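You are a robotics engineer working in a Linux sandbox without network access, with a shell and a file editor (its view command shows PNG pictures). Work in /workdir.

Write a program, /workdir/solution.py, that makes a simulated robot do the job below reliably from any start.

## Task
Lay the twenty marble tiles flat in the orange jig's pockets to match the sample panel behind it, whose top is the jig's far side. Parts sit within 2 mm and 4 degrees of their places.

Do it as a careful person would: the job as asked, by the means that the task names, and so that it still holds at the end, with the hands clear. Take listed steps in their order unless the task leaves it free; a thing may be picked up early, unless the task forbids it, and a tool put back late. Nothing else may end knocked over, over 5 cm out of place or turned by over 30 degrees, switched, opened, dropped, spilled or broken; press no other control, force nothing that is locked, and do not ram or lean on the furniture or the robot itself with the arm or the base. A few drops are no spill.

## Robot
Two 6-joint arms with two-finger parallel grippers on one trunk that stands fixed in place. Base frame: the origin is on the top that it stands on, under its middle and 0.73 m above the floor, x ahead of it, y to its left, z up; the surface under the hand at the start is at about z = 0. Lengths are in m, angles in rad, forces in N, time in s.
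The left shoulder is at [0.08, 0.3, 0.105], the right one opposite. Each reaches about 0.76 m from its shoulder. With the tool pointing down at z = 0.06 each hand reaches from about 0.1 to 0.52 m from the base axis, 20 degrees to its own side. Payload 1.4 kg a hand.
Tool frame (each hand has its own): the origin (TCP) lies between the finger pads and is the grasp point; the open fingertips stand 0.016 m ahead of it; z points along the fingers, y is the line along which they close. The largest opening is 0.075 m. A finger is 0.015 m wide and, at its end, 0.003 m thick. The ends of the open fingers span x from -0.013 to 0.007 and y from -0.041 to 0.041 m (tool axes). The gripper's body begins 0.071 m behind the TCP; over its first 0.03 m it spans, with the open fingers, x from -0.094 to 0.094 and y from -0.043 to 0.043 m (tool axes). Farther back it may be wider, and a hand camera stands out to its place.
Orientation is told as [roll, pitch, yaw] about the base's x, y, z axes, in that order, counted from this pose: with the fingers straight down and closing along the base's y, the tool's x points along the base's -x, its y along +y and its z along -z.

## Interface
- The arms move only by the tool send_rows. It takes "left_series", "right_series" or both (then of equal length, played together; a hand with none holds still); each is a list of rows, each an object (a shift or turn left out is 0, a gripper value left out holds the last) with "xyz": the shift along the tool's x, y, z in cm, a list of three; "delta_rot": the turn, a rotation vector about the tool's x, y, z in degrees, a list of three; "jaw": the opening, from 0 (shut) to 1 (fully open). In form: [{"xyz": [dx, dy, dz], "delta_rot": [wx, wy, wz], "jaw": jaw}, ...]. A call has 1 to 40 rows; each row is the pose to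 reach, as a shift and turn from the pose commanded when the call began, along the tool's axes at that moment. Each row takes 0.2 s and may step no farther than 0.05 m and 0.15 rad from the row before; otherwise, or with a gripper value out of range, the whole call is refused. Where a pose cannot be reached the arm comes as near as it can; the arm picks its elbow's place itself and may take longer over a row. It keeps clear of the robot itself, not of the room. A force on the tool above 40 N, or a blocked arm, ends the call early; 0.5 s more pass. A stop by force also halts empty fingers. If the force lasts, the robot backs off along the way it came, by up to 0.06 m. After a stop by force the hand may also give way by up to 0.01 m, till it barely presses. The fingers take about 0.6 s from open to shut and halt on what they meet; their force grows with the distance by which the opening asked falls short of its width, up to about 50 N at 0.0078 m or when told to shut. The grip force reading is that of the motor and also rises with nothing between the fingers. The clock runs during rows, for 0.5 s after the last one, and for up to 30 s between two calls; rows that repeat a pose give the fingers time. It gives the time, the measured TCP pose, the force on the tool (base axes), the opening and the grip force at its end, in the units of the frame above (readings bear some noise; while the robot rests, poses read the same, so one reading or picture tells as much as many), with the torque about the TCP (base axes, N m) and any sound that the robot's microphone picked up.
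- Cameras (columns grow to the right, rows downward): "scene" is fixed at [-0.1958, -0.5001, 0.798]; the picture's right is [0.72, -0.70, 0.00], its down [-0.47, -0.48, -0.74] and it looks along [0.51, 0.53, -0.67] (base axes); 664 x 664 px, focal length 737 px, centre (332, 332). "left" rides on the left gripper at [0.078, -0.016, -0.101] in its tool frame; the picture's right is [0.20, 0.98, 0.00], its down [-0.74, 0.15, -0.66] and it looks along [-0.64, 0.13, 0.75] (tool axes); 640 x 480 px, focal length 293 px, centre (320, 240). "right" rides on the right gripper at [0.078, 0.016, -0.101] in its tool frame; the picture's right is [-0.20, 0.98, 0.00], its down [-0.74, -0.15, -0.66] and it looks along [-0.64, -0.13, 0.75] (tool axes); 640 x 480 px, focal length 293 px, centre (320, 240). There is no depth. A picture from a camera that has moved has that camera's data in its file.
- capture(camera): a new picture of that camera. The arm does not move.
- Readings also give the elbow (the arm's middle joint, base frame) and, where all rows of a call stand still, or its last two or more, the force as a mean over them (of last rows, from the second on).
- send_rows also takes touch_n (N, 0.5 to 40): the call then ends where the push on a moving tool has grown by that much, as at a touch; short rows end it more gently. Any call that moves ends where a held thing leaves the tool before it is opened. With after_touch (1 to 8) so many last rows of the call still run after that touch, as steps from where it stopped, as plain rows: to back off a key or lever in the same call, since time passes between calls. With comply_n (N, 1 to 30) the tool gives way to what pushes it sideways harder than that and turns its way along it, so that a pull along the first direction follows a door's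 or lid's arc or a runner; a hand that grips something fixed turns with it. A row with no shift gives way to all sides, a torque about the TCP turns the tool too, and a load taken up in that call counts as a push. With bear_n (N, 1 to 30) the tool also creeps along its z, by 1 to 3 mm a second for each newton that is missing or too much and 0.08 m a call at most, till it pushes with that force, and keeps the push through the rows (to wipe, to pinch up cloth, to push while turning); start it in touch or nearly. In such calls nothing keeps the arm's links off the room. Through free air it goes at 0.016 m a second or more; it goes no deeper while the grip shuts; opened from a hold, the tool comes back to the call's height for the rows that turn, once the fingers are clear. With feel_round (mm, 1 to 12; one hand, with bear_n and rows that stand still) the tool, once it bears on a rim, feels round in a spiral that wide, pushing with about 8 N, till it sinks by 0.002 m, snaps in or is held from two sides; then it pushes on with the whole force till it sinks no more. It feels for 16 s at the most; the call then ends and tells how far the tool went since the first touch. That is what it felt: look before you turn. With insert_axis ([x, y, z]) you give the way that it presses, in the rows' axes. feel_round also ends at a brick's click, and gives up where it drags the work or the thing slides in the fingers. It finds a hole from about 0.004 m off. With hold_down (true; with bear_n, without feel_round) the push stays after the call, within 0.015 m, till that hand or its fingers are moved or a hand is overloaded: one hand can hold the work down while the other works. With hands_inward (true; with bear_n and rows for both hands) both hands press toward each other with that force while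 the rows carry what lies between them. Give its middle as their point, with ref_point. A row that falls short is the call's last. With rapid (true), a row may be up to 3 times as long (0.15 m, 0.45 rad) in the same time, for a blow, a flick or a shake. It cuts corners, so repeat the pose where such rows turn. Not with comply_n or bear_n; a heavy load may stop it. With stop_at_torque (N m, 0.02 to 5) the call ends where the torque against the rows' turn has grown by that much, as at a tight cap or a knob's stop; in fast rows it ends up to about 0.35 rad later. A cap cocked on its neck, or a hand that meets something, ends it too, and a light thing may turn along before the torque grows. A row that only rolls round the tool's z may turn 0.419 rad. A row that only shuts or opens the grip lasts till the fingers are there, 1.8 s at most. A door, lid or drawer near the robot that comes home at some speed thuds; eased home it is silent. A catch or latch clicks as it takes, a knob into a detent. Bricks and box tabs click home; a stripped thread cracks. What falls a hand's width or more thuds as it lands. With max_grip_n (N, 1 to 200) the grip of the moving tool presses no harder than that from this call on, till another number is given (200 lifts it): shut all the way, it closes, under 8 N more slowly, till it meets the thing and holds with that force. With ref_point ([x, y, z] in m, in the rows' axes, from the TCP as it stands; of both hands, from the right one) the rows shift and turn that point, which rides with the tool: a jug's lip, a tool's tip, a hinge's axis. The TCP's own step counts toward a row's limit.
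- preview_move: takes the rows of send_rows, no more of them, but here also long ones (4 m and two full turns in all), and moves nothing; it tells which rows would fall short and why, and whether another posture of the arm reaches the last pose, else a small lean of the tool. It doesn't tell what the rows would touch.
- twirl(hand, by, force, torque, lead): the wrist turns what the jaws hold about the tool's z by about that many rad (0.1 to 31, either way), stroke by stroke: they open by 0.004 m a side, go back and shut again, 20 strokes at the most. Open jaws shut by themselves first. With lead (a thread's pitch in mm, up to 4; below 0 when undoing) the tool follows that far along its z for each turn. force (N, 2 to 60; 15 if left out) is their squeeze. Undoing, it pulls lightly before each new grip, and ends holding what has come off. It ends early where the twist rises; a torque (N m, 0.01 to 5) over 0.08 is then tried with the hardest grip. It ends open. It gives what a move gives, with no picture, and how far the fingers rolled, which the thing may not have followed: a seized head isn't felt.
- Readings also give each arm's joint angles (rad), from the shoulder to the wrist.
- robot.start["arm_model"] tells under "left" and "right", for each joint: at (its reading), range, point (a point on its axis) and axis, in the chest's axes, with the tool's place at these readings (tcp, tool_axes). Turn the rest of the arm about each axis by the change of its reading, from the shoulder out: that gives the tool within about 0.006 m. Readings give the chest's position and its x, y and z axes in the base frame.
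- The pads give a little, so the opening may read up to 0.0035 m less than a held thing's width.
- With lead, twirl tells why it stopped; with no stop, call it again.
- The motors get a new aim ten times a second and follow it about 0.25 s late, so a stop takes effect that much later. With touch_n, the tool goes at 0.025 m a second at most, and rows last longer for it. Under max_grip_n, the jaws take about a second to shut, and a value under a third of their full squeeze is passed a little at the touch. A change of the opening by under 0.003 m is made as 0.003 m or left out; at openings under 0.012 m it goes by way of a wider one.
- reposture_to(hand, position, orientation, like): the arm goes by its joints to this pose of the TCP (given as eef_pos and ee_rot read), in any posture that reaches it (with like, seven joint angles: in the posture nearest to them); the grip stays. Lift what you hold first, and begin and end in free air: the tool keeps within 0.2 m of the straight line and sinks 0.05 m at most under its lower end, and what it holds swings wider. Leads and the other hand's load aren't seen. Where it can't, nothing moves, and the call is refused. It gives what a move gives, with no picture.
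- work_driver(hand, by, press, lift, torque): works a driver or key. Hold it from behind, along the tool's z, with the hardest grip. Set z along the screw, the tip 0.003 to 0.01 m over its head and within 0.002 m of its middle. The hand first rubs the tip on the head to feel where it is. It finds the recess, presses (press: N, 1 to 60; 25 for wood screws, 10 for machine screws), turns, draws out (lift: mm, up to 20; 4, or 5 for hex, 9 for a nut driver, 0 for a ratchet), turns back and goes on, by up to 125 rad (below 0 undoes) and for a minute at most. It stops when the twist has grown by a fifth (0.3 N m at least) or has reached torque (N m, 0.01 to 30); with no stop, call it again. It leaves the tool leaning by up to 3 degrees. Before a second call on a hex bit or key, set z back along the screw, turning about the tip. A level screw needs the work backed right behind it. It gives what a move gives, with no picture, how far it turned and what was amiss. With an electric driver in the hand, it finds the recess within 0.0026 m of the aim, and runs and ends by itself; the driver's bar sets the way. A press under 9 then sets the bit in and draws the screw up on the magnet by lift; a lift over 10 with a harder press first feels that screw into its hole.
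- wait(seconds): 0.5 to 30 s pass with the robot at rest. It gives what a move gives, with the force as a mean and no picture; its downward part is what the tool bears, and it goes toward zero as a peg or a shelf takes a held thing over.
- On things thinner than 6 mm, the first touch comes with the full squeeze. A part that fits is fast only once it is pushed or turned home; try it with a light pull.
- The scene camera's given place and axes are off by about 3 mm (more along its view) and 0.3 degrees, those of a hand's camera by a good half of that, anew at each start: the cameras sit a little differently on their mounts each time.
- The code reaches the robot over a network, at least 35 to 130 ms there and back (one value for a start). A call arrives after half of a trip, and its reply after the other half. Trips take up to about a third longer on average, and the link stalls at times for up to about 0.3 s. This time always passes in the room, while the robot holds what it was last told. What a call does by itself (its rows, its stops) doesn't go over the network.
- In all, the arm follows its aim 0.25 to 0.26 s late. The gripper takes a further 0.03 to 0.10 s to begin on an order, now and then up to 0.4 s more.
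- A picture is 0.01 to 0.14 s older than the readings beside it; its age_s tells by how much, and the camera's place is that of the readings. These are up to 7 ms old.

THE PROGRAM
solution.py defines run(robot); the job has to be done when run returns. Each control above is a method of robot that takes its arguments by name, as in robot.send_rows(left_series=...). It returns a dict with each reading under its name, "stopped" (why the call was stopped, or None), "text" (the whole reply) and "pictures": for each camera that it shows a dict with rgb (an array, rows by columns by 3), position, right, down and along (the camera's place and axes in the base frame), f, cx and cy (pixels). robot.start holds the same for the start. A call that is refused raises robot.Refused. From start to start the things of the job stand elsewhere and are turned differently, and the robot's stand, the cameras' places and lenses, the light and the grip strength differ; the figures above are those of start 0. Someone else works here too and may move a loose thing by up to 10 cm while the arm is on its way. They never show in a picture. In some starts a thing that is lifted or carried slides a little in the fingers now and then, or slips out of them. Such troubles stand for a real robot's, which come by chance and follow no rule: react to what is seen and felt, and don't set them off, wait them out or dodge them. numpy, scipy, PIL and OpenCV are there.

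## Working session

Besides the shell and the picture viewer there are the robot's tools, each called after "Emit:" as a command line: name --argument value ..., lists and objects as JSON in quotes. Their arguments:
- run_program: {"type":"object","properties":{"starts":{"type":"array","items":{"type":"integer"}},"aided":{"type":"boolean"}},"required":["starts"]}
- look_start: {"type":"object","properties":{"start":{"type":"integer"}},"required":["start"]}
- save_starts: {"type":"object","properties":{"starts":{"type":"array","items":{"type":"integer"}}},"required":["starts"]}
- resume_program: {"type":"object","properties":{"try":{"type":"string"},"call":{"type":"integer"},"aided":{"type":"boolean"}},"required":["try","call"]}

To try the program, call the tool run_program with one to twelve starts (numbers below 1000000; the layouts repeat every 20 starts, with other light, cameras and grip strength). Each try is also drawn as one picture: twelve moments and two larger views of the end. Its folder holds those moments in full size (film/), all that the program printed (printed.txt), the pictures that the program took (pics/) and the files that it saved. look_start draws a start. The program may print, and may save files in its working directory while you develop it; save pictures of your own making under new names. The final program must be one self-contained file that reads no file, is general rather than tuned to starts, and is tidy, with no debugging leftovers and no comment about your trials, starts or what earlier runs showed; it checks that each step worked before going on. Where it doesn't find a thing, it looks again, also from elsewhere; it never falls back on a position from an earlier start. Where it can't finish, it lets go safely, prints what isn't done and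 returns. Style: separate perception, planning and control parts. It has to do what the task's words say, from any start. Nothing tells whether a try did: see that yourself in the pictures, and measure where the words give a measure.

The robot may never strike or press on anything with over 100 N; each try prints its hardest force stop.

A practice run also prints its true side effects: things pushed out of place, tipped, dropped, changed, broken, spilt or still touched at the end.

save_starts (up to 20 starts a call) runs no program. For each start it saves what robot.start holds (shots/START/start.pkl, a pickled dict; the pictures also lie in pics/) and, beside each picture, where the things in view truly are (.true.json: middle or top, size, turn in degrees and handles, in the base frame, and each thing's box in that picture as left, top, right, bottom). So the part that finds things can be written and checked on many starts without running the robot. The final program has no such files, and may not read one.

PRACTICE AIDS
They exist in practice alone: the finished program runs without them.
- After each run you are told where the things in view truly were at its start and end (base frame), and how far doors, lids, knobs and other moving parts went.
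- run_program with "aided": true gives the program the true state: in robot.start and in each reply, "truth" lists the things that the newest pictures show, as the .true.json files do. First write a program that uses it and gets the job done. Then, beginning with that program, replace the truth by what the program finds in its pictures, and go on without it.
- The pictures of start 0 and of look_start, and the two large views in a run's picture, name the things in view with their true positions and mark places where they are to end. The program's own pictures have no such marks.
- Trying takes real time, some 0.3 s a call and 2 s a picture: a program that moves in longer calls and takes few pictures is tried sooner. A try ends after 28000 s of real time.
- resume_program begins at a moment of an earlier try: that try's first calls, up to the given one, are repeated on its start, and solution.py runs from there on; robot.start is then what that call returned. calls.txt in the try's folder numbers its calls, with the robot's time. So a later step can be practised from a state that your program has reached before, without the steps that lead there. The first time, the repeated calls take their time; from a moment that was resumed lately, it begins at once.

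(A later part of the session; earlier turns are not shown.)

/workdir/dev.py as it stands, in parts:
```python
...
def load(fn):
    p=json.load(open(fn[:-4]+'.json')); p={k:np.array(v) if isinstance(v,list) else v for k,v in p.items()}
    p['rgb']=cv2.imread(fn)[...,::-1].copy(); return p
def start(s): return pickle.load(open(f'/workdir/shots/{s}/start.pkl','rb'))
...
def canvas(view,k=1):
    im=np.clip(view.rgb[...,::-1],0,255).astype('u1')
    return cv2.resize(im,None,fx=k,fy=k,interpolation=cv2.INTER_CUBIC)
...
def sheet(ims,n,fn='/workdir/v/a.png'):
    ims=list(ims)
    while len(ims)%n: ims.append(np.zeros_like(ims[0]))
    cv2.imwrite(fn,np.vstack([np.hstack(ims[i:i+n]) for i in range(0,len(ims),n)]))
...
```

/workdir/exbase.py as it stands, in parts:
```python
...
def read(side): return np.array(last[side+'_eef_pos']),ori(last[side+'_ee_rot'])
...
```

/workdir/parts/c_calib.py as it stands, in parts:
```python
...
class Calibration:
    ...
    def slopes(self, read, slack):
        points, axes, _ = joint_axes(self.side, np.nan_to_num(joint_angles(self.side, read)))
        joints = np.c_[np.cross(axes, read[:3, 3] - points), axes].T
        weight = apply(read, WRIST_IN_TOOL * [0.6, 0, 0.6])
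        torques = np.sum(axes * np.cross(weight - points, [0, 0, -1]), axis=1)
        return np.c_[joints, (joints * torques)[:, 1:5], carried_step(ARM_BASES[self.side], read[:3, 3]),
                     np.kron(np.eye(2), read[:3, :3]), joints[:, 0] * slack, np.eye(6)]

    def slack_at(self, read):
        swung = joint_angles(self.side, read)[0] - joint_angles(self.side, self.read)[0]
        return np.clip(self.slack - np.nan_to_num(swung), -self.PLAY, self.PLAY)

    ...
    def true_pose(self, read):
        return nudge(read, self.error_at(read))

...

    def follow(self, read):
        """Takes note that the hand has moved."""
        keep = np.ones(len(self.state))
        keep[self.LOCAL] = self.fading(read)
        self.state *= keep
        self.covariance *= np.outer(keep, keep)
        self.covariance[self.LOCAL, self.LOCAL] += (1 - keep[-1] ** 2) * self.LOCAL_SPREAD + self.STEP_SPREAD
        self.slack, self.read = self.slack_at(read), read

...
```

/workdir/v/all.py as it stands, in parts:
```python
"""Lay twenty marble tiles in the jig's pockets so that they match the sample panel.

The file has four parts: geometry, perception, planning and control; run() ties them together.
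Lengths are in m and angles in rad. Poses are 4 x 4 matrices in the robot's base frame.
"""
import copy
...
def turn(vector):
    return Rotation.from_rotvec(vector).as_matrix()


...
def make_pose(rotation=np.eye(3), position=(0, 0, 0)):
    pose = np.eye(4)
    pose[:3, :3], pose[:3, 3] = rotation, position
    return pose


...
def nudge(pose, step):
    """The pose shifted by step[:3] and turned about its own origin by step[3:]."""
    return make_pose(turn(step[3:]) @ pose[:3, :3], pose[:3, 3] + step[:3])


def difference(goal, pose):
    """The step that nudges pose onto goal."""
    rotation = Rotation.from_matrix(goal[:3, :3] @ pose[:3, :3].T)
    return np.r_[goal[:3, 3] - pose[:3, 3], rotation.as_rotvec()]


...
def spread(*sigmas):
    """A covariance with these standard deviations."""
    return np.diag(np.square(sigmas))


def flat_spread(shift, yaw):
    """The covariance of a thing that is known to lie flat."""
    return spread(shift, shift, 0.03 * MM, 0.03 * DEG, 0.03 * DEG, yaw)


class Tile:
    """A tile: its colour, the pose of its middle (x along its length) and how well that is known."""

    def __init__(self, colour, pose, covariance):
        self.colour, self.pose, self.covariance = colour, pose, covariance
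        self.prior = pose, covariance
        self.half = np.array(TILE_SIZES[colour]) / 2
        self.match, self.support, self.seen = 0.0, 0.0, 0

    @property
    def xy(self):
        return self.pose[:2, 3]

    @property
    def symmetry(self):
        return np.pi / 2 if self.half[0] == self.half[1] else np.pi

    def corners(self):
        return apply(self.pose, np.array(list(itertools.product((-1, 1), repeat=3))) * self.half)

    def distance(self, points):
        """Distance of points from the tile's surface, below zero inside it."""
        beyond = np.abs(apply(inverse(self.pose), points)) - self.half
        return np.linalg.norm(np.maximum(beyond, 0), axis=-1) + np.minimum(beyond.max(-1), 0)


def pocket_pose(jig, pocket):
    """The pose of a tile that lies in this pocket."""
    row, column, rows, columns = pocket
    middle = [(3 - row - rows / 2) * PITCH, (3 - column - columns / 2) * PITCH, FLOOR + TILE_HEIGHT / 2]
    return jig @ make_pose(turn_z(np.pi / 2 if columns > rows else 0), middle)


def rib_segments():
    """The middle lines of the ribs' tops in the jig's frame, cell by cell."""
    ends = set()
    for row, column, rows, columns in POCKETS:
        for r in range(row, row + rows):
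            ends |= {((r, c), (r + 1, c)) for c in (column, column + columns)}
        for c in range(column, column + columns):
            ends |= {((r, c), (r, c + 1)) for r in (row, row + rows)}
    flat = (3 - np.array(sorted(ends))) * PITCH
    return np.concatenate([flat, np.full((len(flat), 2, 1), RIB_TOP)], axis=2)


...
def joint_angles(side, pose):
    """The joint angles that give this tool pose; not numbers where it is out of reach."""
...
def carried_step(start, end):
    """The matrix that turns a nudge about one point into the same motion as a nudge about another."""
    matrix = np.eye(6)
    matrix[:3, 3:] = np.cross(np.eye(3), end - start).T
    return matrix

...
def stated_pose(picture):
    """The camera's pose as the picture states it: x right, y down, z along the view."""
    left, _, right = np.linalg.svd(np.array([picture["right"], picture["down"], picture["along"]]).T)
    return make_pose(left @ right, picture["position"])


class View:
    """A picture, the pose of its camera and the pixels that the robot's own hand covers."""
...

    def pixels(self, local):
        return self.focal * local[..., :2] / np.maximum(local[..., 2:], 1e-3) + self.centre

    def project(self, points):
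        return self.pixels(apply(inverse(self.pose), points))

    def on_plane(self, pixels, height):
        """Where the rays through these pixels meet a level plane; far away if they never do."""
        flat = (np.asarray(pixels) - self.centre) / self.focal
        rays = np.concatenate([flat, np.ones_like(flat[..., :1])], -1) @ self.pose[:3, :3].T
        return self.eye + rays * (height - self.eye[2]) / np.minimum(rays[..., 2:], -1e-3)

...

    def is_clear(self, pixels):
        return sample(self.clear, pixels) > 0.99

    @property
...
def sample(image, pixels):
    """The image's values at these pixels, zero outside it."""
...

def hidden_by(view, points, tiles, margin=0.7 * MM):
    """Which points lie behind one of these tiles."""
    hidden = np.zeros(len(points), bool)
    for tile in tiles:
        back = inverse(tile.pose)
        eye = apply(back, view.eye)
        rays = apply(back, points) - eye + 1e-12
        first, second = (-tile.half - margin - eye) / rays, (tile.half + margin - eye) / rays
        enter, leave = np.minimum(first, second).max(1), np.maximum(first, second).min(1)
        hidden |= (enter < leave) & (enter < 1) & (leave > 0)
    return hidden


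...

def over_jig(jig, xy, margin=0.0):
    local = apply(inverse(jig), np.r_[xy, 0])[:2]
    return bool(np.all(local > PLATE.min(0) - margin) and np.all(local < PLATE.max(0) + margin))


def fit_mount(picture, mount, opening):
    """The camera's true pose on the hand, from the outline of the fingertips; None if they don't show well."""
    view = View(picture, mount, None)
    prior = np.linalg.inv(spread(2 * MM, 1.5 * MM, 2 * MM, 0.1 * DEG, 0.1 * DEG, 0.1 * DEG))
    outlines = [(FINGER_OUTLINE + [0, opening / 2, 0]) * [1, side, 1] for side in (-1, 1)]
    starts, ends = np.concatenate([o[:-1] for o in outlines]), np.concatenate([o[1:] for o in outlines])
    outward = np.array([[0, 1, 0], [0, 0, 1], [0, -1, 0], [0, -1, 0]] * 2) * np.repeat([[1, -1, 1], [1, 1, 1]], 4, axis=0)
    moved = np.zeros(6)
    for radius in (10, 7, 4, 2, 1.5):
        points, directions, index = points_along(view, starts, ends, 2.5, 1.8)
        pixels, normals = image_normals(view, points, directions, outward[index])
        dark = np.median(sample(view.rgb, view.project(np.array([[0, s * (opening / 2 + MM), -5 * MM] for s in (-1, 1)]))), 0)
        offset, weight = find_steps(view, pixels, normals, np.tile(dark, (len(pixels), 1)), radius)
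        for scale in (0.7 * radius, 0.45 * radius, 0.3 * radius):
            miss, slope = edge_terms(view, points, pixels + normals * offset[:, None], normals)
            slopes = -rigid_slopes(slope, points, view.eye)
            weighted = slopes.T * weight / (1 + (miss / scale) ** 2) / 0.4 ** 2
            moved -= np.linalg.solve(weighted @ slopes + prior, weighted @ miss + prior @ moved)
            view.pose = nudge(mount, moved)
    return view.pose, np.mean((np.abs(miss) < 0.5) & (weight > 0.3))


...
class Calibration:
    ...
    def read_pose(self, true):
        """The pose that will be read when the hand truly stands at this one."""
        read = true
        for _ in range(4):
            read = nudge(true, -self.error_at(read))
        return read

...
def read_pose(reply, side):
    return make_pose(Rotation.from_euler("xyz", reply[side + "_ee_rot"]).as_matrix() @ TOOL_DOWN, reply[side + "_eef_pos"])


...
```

View /workdir/v/a.png

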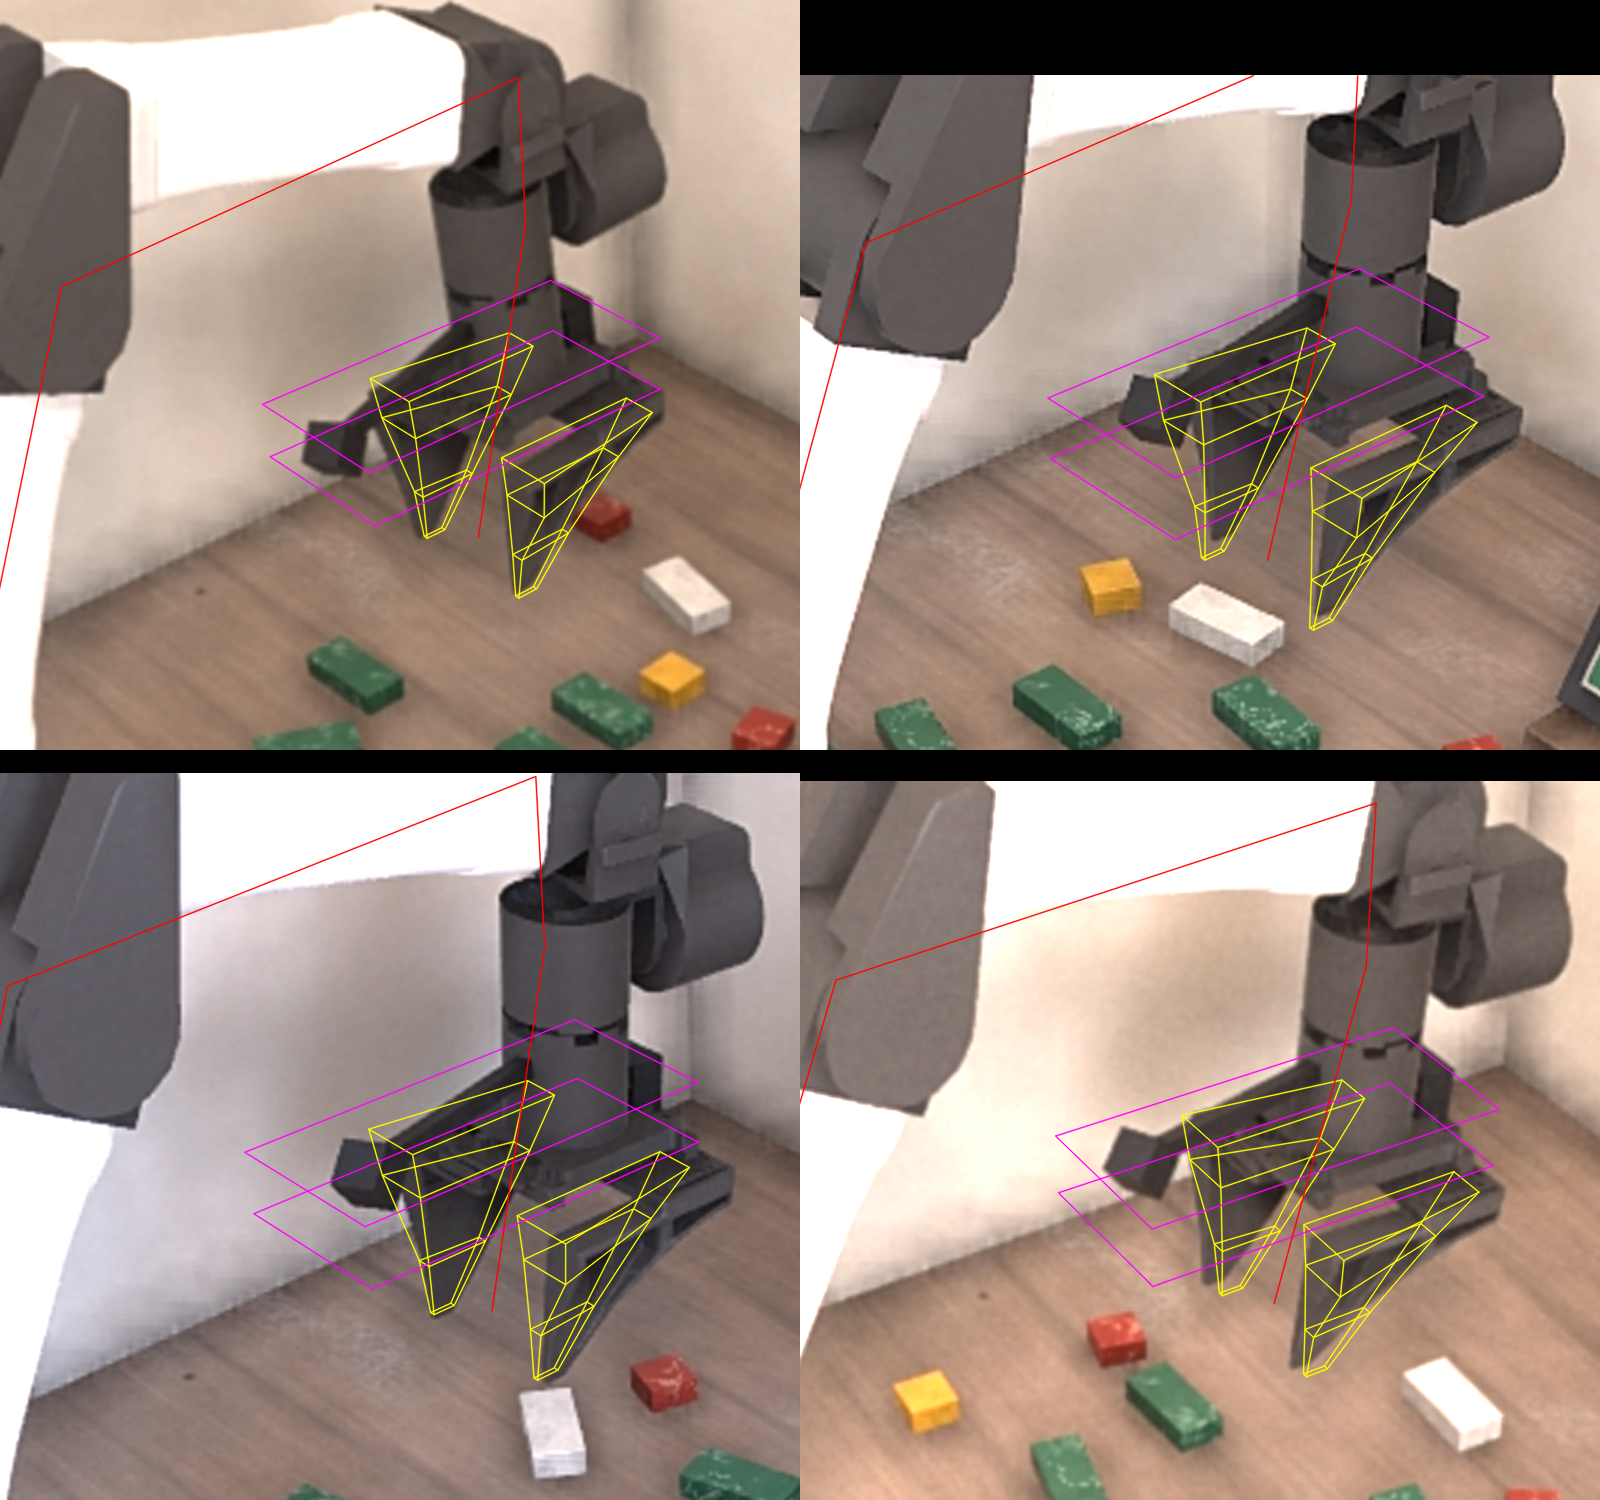

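```bash
cd /workdir && cat > t12.py <<'E'
from dev import *
np.set_printoptions(precision=2,suppress=True,linewidth=220)
for run in sys.argv[1:]:
  D=pickle.load(open(run+'/log.pkl','rb')); S='left'
  for name,cmd in(('read',read_pose(D['start'],S)),):
    rows=[];C=[];qp=joint_angles(S,read_pose(D['start'],S));qcp=joint_angles(S,cmd)
    for n,kw,r in D['log']:
        if n!='send_rows': continue
        l=kw[S+'_series'][-1]; cmd=cmd@make_pose(turn(np.radians(l['delta_rot'])),np.array(l['xyz'])/100)
        q=joint_angles(S,read_pose(r,S)); qc=joint_angles(S,cmd)
        rows.append(np.r_[qc-qcp,q-qp,qc-q,len(kw[S+'_series'])]); qp=q;qcp=qc; C.append(difference(cmd,read_pose(r,S)))
    R=np.array(rows)*1000; C=np.array(C)*1000
    print(name,'lag mean',R[:,12:18].mean(0),'sd',R[:,12:18].std(0)); print('cart',C.mean(0),C.std(0))
    for j in range(6):
        d=R[1:,j]; X=np.c_[np.ones(len(d)),R[:-1,12+j],np.tanh(d/8)]; y=R[1:,12+j]
        for nm,m in(('small',R[1:,18]<1500),('big',R[1:,18]>1500)):
            c=np.linalg.lstsq(X[m],y[m],rcond=None)[0]; print(j,nm,m.sum(),c,(y[m]-X[m]@c).std().round(2),end='   ')
        print()
    for g in(0.2,.35,.5,.7,1):
        est=C[0].copy(); E=[]
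        for c in C[1:]: E.append(c-est); est+=g*(c-est)
        E=np.array(E); m=R[1:,18]<1500; print(g,E[m].std(0),E[~m].std(0))
E
python t12.py runs/008_start17
```

```text
read lag mean [ 0.05 -3.88  0.53  0.41  0.16 -0.72] sd [2.75 5.44 5.62 4.32 3.08 3.14]
cart [ 0.    0.07  1.23 -1.75 -2.37 -0.68] [0.85 0.81 1.78 3.8  4.15 2.89]
0 small 66 [0.08 0.56 2.37] 1.47   0 big 48 [0.19 0.15 2.33] 2.75   
1 small 66 [-1.87  0.65  4.03] 2.45   1 big 48 [-3.05  0.03  4.38] 3.82   
2 small 66 [-0.22  0.4   2.77] 4.31   2 big 48 [0.43 0.34 2.56] 4.7   
3 small 66 [0.86 0.36 2.03] 3.64   3 big 48 [-0.04  0.42  1.85] 3.36   
4 small 66 [0.13 0.63 3.66] 2.11   4 big 48 [-0.24  0.28  1.77] 2.4   
5 small 66 [-0.23  0.39  2.7 ] 1.97   5 big 48 [-0.87  0.29  2.47] 3.13   
0.2 [0.61 0.76 1.4  3.36 4.05 2.62] [1.06 0.91 1.91 4.13 4.01 3.34]
0.35 [0.61 0.71 1.39 3.03 4.03 2.63] [1.03 0.96 1.88 4.19 4.05 3.34]
0.5 [0.62 0.66 1.37 2.85 3.94 2.64] [1.01 0.99 1.89 4.21 4.17 3.38]
0.7 [0.63 0.62 1.33 2.72 3.77 2.64] [1.   1.01 1.94 4.22 4.41 3.5 ]
1 [0.63 0.6  1.27 2.68 3.59 2.65] [1.05 1.05 2.07 4.26 4.93 3.85]
```

```bash
cd /workdir && mkdir -p old && cp -r parts old/parts_v1 && cat > parts/a_head.py <<'E'
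"""Lay twenty marble tiles in the jig's pockets so that they match the sample panel.

The file has four parts: geometry, perception, planning and control; run() ties them together.
Lengths are in m and angles in rad. Poses are 4 x 4 matrices in the robot's base frame.
"""
import copy
import itertools

import cv2
import numpy as np
from scipy.optimize import linear_sum_assignment
from scipy.spatial.transform import Rotation

# ======================================================================================
# Geometry
# ======================================================================================

MM = 0.001
DEG = np.pi / 180
SIDES = ("left", "right")

# ---- Poses ---------------------------------------------------------------------------

inverse = np.linalg.inv


def turn(vector):
    vector = np.asarray(vector, float)
    return Rotation.from_rotvec(vector.reshape(-1, 3)).as_matrix().reshape(vector.shape[:-1] + (3, 3))


def turn_x(angle):
    return turn(np.multiply.outer(angle, [1, 0, 0]))


def turn_y(angle):
    return turn(np.multiply.outer(angle, [0, 1, 0]))


def turn_z(angle):
    return turn(np.multiply.outer(angle, [0, 0, 1]))


def make_pose(rotation=np.eye(3), position=(0, 0, 0)):
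    pose = np.zeros(np.broadcast_shapes(np.shape(rotation)[:-2], np.shape(position)[:-1]) + (4, 4))
    pose[..., :3, :3], pose[..., :3, 3], pose[..., 3, 3] = rotation, position, 1
    return pose


def apply(pose, points):
    shift = pose[..., :3, 3] if np.ndim(points) == 1 else pose[..., None, :3, 3]
    return np.asarray(points) @ np.swapaxes(pose[..., :3, :3], -1, -2) + shift


def nudge(pose, step):
    """The pose shifted by step[:3] and turned about its own origin by step[3:]."""
    return make_pose(turn(step[..., 3:]) @ pose[..., :3, :3], pose[..., :3, 3] + step[..., :3])


def difference(goal, pose):
    """The step that nudges pose onto goal."""
    rotation = Rotation.from_matrix(goal[:3, :3] @ pose[:3, :3].T)
    return np.r_[goal[:3, 3] - pose[:3, 3], rotation.as_rotvec()]


def carried_step(start, end):
    """The matrix that turns a nudge about one point into the same motion as a nudge about another."""
    matrix = np.eye(6)
    matrix[:3, 3:] = np.cross(np.eye(3), end - start).T
    return matrix


def raised(pose, height):
    return make_pose(position=np.multiply.outer(height, [0, 0, 1])) @ pose


def yaw_of(pose):
    return np.arctan2(pose[1, 0], pose[0, 0])


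def spread(*sigmas):
    """A covariance with these standard deviations."""
    return np.diag(np.square(sigmas))


def flat_spread(shift, yaw):
    """The covariance of a thing that is known to lie flat."""
    return spread(shift, shift, 0.03 * MM, 0.03 * DEG, 0.03 * DEG, yaw)


class Box:
    def __init__(self, pose, half):
        self.pose, self.half = pose, np.asarray(half)

    @staticmethod
    def between(frame, low, high):
        return Box(frame @ make_pose(position=np.add(low, high) / 2), np.subtract(high, low) / 2)

    @property
    def xy(self):
        return self.pose[:2, 3]

    def corners(self):
        return apply(self.pose, np.array(list(itertools.product((-1, 1), repeat=3))) * self.half)

    def distance(self, points):
        """Distance of points from the surface, below zero inside."""
        beyond = np.abs(apply(inverse(self.pose), points)) - self.half
        return np.linalg.norm(np.maximum(beyond, 0), axis=-1) + np.minimum(beyond.max(-1), 0)


# ---- Tiles, jig and workstation ------------------------------------------------------

PITCH = 30 * MM
TILE_HEIGHT = 15 * MM
LONG = (57 * MM, 27 * MM, TILE_HEIGHT)
SQUARE = (27 * MM, 27 * MM, TILE_HEIGHT)
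TILE_SIZES = {"white": LONG, "green": LONG, "red": SQUARE, "yellow": SQUARE}

FLOOR = 8 * MM
RIB_TOP = 13 * MM
LAID_TOP = FLOOR + TILE_HEIGHT
PLATE = np.array([[-100, -100], [110, -100], [110, 100], [-100, 100]]) * MM

# Pockets as (row, column, rows, columns); row 0 is the far side, column 0 the left one.
PINWHEEL = [(0, 0, 2, 1), (0, 1, 1, 2), (1, 2, 2, 1), (2, 0, 1, 2), (1, 1, 1, 1)]
POCKETS = [(r + top, c + left, h, w) for top in (0, 3) for left in (0, 3) for r, c, h, w in PINWHEEL]


class Tile(Box):
    """A tile: its colour, the pose of its middle (x along its length) and how well that is known."""

    def __init__(self, colour, pose, covariance=None):
        super().__init__(pose, np.array(TILE_SIZES[colour]) / 2)
        self.colour, self.covariance = colour, covariance
        self.prior = pose, covariance
        self.match, self.support, self.seen = 0.0, 0.0, 0

    @property
    def symmetry(self):
        return np.pi / 2 if self.half[0] == self.half[1] else np.pi

    def alike(self, pose):
        """All poses in which the tile fills the same space as in this one."""
        return pose @ make_pose(turn_z(np.arange(0, 1.99 * np.pi, self.symmetry)))


def pocket_pose(jig, pocket):
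    """The pose of a tile that lies in this pocket."""
    row, column, rows, columns = pocket
    middle = [(3 - row - rows / 2) * PITCH, (3 - column - columns / 2) * PITCH, FLOOR + TILE_HEIGHT / 2]
    return jig @ make_pose(turn_z(np.pi / 2 if columns > rows else 0), middle)


def rib_segments():
    """The middle lines of the ribs' tops in the jig's frame, cell by cell."""
    ends = set()
    for row, column, rows, columns in POCKETS:
        for r in range(row, row + rows):
            ends |= {((r, c), (r + 1, c)) for c in (column, column + columns)}
        for c in range(column, column + columns):
            ends |= {((r, c), (r, c + 1)) for r in (row, row + rows)}
    flat = (3 - np.array(sorted(ends))) * PITCH
    return np.concatenate([flat, np.full((len(flat), 2, 1), RIB_TOP)], axis=2)


RIBS = rib_segments()
PANEL_MIDDLE = np.array([0.254, 0, 0.12])


def over_jig(jig, xy, margin=0.0):
    local = (xy - jig[:2, 3]) @ jig[:2, :2]
    return np.all((local > PLATE.min(0) - margin) & (local < PLATE.max(0) + margin), axis=-1)


def jig_boxes(jig):
    """The jig's plate and the block that its ribs enclose."""
    return [Box.between(jig, (*PLATE.min(0), -0.05), (*PLATE.max(0), FLOOR)), Box.between(jig, RIBS.min((0, 1)) * [1, 1, 0], RIBS.max((0, 1)))]


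def furniture(jig):
    """Keep-out boxes for what is built round the jig: sample panel and its foot, board, display stand, walls."""
    return [Box.between(jig @ make_pose(turn_y(30 * DEG), (0.207, 0, 0)), (-0.018, -0.115, 0.01), (0.08, 0.115, 0.285)),
            Box.between(jig, (0.2, -0.115, -0.05), (0.37, 0.115, 0.014)),
            Box.between(jig @ make_pose(turn_y(28 * DEG), (0.173, 0, 0)), (0, -0.75, 0), (0.1, -0.285, 0.31)),
            Box.between(jig, (-0.115, -1.2, -0.05), (0.11, -0.378, 0.06)),
            Box.between(jig, (-1.0, 0.487, -0.1), (1.0, 1.0, 2.0)),
            Box.between(jig, (0.388, -2.0, -0.1), (1.0, 1.0, 2.0))]
E
cat > parts/a_kin.py <<'E'


# ---- The robot -----------------------------------------------------------------------

TOOL_DOWN = np.diag([-1.0, 1.0, -1.0])
TIP = 15.5 * MM
TIP_HALF_WIDTH = 5.8 * MM
MAX_OPENING = 75 * MM

ARM_BASES = {"left": np.array([0.06, 0.3, 0.105]), "right": np.array([0.06, -0.3, 0.105])}
OUTWARD = {"left": 1, "right": -1}
SHOULDER_OFFSET, UPPER_ARM, FOREARM, FOREARM_BEND, WRIST_LINK = 0.02, 0.264, 0.25224, 0.24017, 0.074
WRIST_IN_TOOL = np.array([-0.044, 0, -0.1662])
JOINT_RANGES = np.array([[-2.2, 2.2], [-1.536, 2.059], [0.4, 3.054], [-1.536, 1.536], [-1.536, 1.536], [-2.059, 2.059]])

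BASE_PLATES = [Box(make_pose(position=base * [1, 1, 0]), (0.037, 0.101, 0.02)) for base in ARM_BASES.values()]
# Spheres as (x, y, z, radius).
MAST = np.array([[0, 0, -0.01, 0.06], [0, 0, 0.05, 0.042]] + [[0.02 - 0.33 * z, 0, z, 0.03] for z in np.arange(0.1, 0.6, 0.05)])
GRIPPER = np.array([[-65, 30, -85, 26], [-65, -30, -85, 26], [-15, 30, -82, 24], [-15, -30, -82, 24], [82, 12, -106, 20],
                    [82, -12, -106, 20], [35, 0, -118, 20], [-44, 0, -120, 34], [-44, 0, -170, 34]]) * MM


def other_side(side):
    return SIDES[side == "left"]


def joint_angles(side, pose):
    """The joint angles that give this tool pose, or that stretch the arm toward it."""
    wrist = apply(pose, WRIST_IN_TOOL) - ARM_BASES[side]
    swing = np.arctan2(wrist[..., 1], wrist[..., 0])
    rest = turn_z(-swing) @ pose[..., :3, :3] @ TOOL_DOWN
    lean, roll = np.arctan2(rest[..., 0, 2], rest[..., 2, 2]), -np.arcsin(np.clip(rest[..., 1, 2], -1, 1))
    twist = np.arctan2(rest[..., 1, 0], rest[..., 1, 1])
    out = np.hypot(wrist[..., 0], wrist[..., 1]) - SHOULDER_OFFSET + WRIST_LINK * np.sin(lean)
    up = wrist[..., 2] + WRIST_LINK * np.cos(lean)
    span = np.clip(np.hypot(out, up), UPPER_ARM - FOREARM + MM, UPPER_ARM + FOREARM - 0.1 * MM)
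    shoulder = np.arctan2(out, up) - np.arccos((UPPER_ARM ** 2 + span ** 2 - FOREARM ** 2) / (2 * UPPER_ARM * span))
    elbow = np.arccos((span ** 2 - UPPER_ARM ** 2 - FOREARM ** 2) / (2 * UPPER_ARM * FOREARM)) + FOREARM_BEND
    return np.stack([swing, shoulder, elbow, lean + np.pi - shoulder - elbow, roll, twist], -1)


def joint_axes(side, angles):
    """A point on each joint's axis, the axes, and the tool's pose at these joint angles."""
    swing, shoulder, elbow, wrist, roll, twist = np.moveaxis(angles, -1, 0)
    plane = turn_z(swing)
    lean = shoulder + elbow + wrist - np.pi
    upper, fore, down = ((plane @ turn_y(angle))[..., 2] for angle in (shoulder, shoulder + elbow - FOREARM_BEND, lean + np.pi))
    links = [0 * down, SHOULDER_OFFSET * plane[..., 0], UPPER_ARM * upper, FOREARM * fore, WRIST_LINK * down, 0 * down]
    points = ARM_BASES[side] + np.cumsum(np.stack(links, -2), axis=-2)
    rolled = plane @ turn_y(lean) @ turn_x(roll)
    rotation = rolled @ turn_z(twist) @ TOOL_DOWN
    axes = np.stack([plane[..., 2], plane[..., 1], plane[..., 1], plane[..., 1], rolled[..., 0], rolled[..., 2]], -2)
    return points, axes, make_pose(rotation, points[..., 5, :] - rotation @ WRIST_IN_TOOL)


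def joint_margin(angles):
    """How far the tightest joint is from its stop; below zero where the pose is out of reach."""
    return np.minimum(angles - JOINT_RANGES[:, 0], JOINT_RANGES[:, 1] - angles).min(-1)


def arm_spheres(side, pose):
    """Spheres round an arm at this tool pose: gripper and wrist first, upper arm and its post last."""
    points, axes, _ = joint_axes(side, joint_angles(side, pose))
    base, shoulder, elbow, pitch, wrist = np.moveaxis(points[..., :5, :], -2, 0)
    crook = elbow + 0.06 * np.cross(pitch - elbow, axes[..., 2, :]) / FOREARM
    parts = [(wrist + 0.052 * axes[..., 4, :], 0.038), (pitch, 0.042)]
    parts += [(crook + share * (pitch - crook), 0.036) for share in np.linspace(0, 0.8, 5)] + [(elbow, 0.052)]
    parts += [(shoulder + share * (elbow - shoulder), 0.04) for share in np.linspace(0.8, 0.2, 4)]
    parts += [(base, 0.048), (base - [0, 0, 0.06], 0.042)]
    centres = np.concatenate([apply(pose, GRIPPER[:, :3]), np.stack([centre for centre, _ in parts], -2)], -2)
    radii = np.r_[GRIPPER[:, 3], [radius for _, radius in parts]]
    return np.concatenate([centres, np.broadcast_to(radii[:, None], centres.shape[:-1] + (1,))], -1)


HAND_SPHERES, UPPER_ARM_SPHERES, MOVING_SPHERES = slice(0, len(GRIPPER) + 1), slice(-6, None), slice(0, -2)


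def sphere_gap(first, second):
    """The least gap between two sets of spheres."""
    between = np.linalg.norm(first[..., :, None, :3] - second[..., None, :, :3], axis=-1)
    return (between - first[..., :, None, 3] - second[..., None, :, 3]).min((-1, -2))


def finger_sections(opening, side):
    """Cross-sections of one finger in the tool's frame, from its tip upward."""
    levels = [(15.6, -5.8, 6.6, 2.6, 2.6), (-11, -27.5, 6.8, 7.5, 5), (-48, -58, 8, 29, 12), (-71, -75, 10, 33, 20)]
    sections = np.array([[[far, 0, z], [near, 0, z], [near, thick, z], [far, thin, z]]
                         for z, far, near, thick, thin in levels]) * MM
    return (sections + [0, opening / 2, 0]) * [1, side, 1]


def finger_points(opening):
    """Points on the outsides of both fingers in the tool's frame, closest together near the tips."""
    points = []
    for side in (-1, 1):
        tip, middle, root, _ = finger_sections(opening, side)
        for section in [*np.linspace(tip, middle, 5), (middle + root) / 2, root]:
            points += [section[:2], np.linspace(section[2], section[3], 4)]
    return np.concatenate(points)
E
python - <<'E'
s=open('/workdir/parts/b_percept.py').read()
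a=s.index('def over_jig'); b=s.index('def fit_mount'); s=s[:a]+s[b:]
s=s.replace('''    def is_clear(self, pixels):
        return sample(self.clear, pixels) > 0.99
''','''    def cover_solids(self, boxes, spheres):
        """Marks where these things stand between the camera and the bench."""
        rows, columns = np.mgrid[2:self.clear.shape[0]:4, 2:self.clear.shape[1]:4]
        ends = self.on_plane(np.stack([columns, rows], -1), TILE_HEIGHT).reshape(-1, 3)
        rays = (ends - self.eye) / np.linalg.norm(ends - self.eye, axis=1, keepdims=True)
        centres = spheres[:, :3] - self.eye
        along = rays @ centres.T
        behind = (along > 0) & (np.sum(centres ** 2, axis=1) - along ** 2 < spheres[:, 3] ** 2)
        covered = (hidden_by(self, ends, boxes) | behind.any(1)).reshape(rows.shape)
        self.clear[cv2.resize(covered.astype(np.uint8), self.clear.shape[::-1], interpolation=cv2.INTER_NEAREST) > 0] = 0

    def is_clear(self, pixels):
        return sample(self.clear, pixels) > 0.99

    def shows(self, points, blockers=()):
        return self.is_clear(self.project(points)) & ~hidden_by(self, points, blockers)
''')
s=s.replace('''    def pixels(self, local):
        return self.focal * local[..., :2] / np.maximum(local[..., 2:], 1e-3) + self.centre
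''','''    def pixels(self, local):
        return np.where(local[..., 2:] > 0, self.focal * local[..., :2] / np.maximum(local[..., 2:], 1e-3) + self.centre, -99)
''')
s=s.replace('''def hidden_by(view, points, tiles, margin=0.7 * MM):
    """Which points lie behind one of these tiles."""
    hidden = np.zeros(len(points), bool)
    for tile in tiles:
        back = inverse(tile.pose)
        eye = apply(back, view.eye)
        rays = apply(back, points) - eye + 1e-12
        first, second = (-tile.half - margin - eye) / rays, (tile.half + margin - eye) / rays
''','''def hidden_by(view, points, boxes, margin=0.7 * MM):
    """Which points lie behind one of these boxes."""
    hidden = np.zeros(len(points), bool)
    for box in boxes:
        back = inverse(box.pose)
        eye = apply(back, view.eye)
        rays = apply(back, points) - eye + 1e-12
        first, second = (-box.half - margin - eye) / rays, (box.half + margin - eye) / rays
''')
open('/workdir/parts/b_percept.py','w').write(s)
s=open('/workdir/parts/c_calib.py').read()
s=s.replace("np.nan_to_num(joint_angles(self.side, read))","joint_angles(self.side, read)").replace("np.nan_to_num(swung)","swung")
s=s.replace('''    def follow(self, read):''','''    def joint_offsets(self):
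        """About how much larger the joints' angles for a true pose are than their readings will be."""
        angles = np.array([joint_angles(self.side, self.read)[0], 0.6, 1.5, 1.1, 0, 0])
        return joint_angles(self.side, self.true_pose(joint_axes(self.side, angles)[2])) - angles

    def follow(self, read):''')
open('/workdir/parts/c_calib.py','w').write(s)
E
cat > t18.py <<'E'
from dev import *
rng=np.random.default_rng(0); q=rng.uniform([-1.5,-.3,.6,0,-.6,-2],[1.5,1.3,2.5,1.5,.6,2],(500,6))
P=joint_axes('left',q)[2]; e=np.abs(joint_angles('left',P)-q).max(1); print(np.sort(e)[[0,250,450,-1]])
ims=[]
J=pickle.load(open('v/jigs.pkl','rb'))
for s in(0,1,10,15):
    d=start(s); p=d['pictures']['scene']; v=View(p,stated_pose(p),None)
    t=time.time(); v.cover_solids(furniture(J[s])+BASE_PLATES,np.concatenate([MAST]+[arm_spheres(S,read_pose(d,S)) for S in SIDES])); print(time.time()-t)
    im=canvas(v); im[v.clear==0]=im[v.clear==0]*.7+[70,0,0]; ims.append(im)
sheet(ims,2)
E
python t18.py
```

```text
[0. 0. 0. 0.]
0.06161189079284668
0.039591073989868164
0.04014396667480469
0.0335080623626709
```

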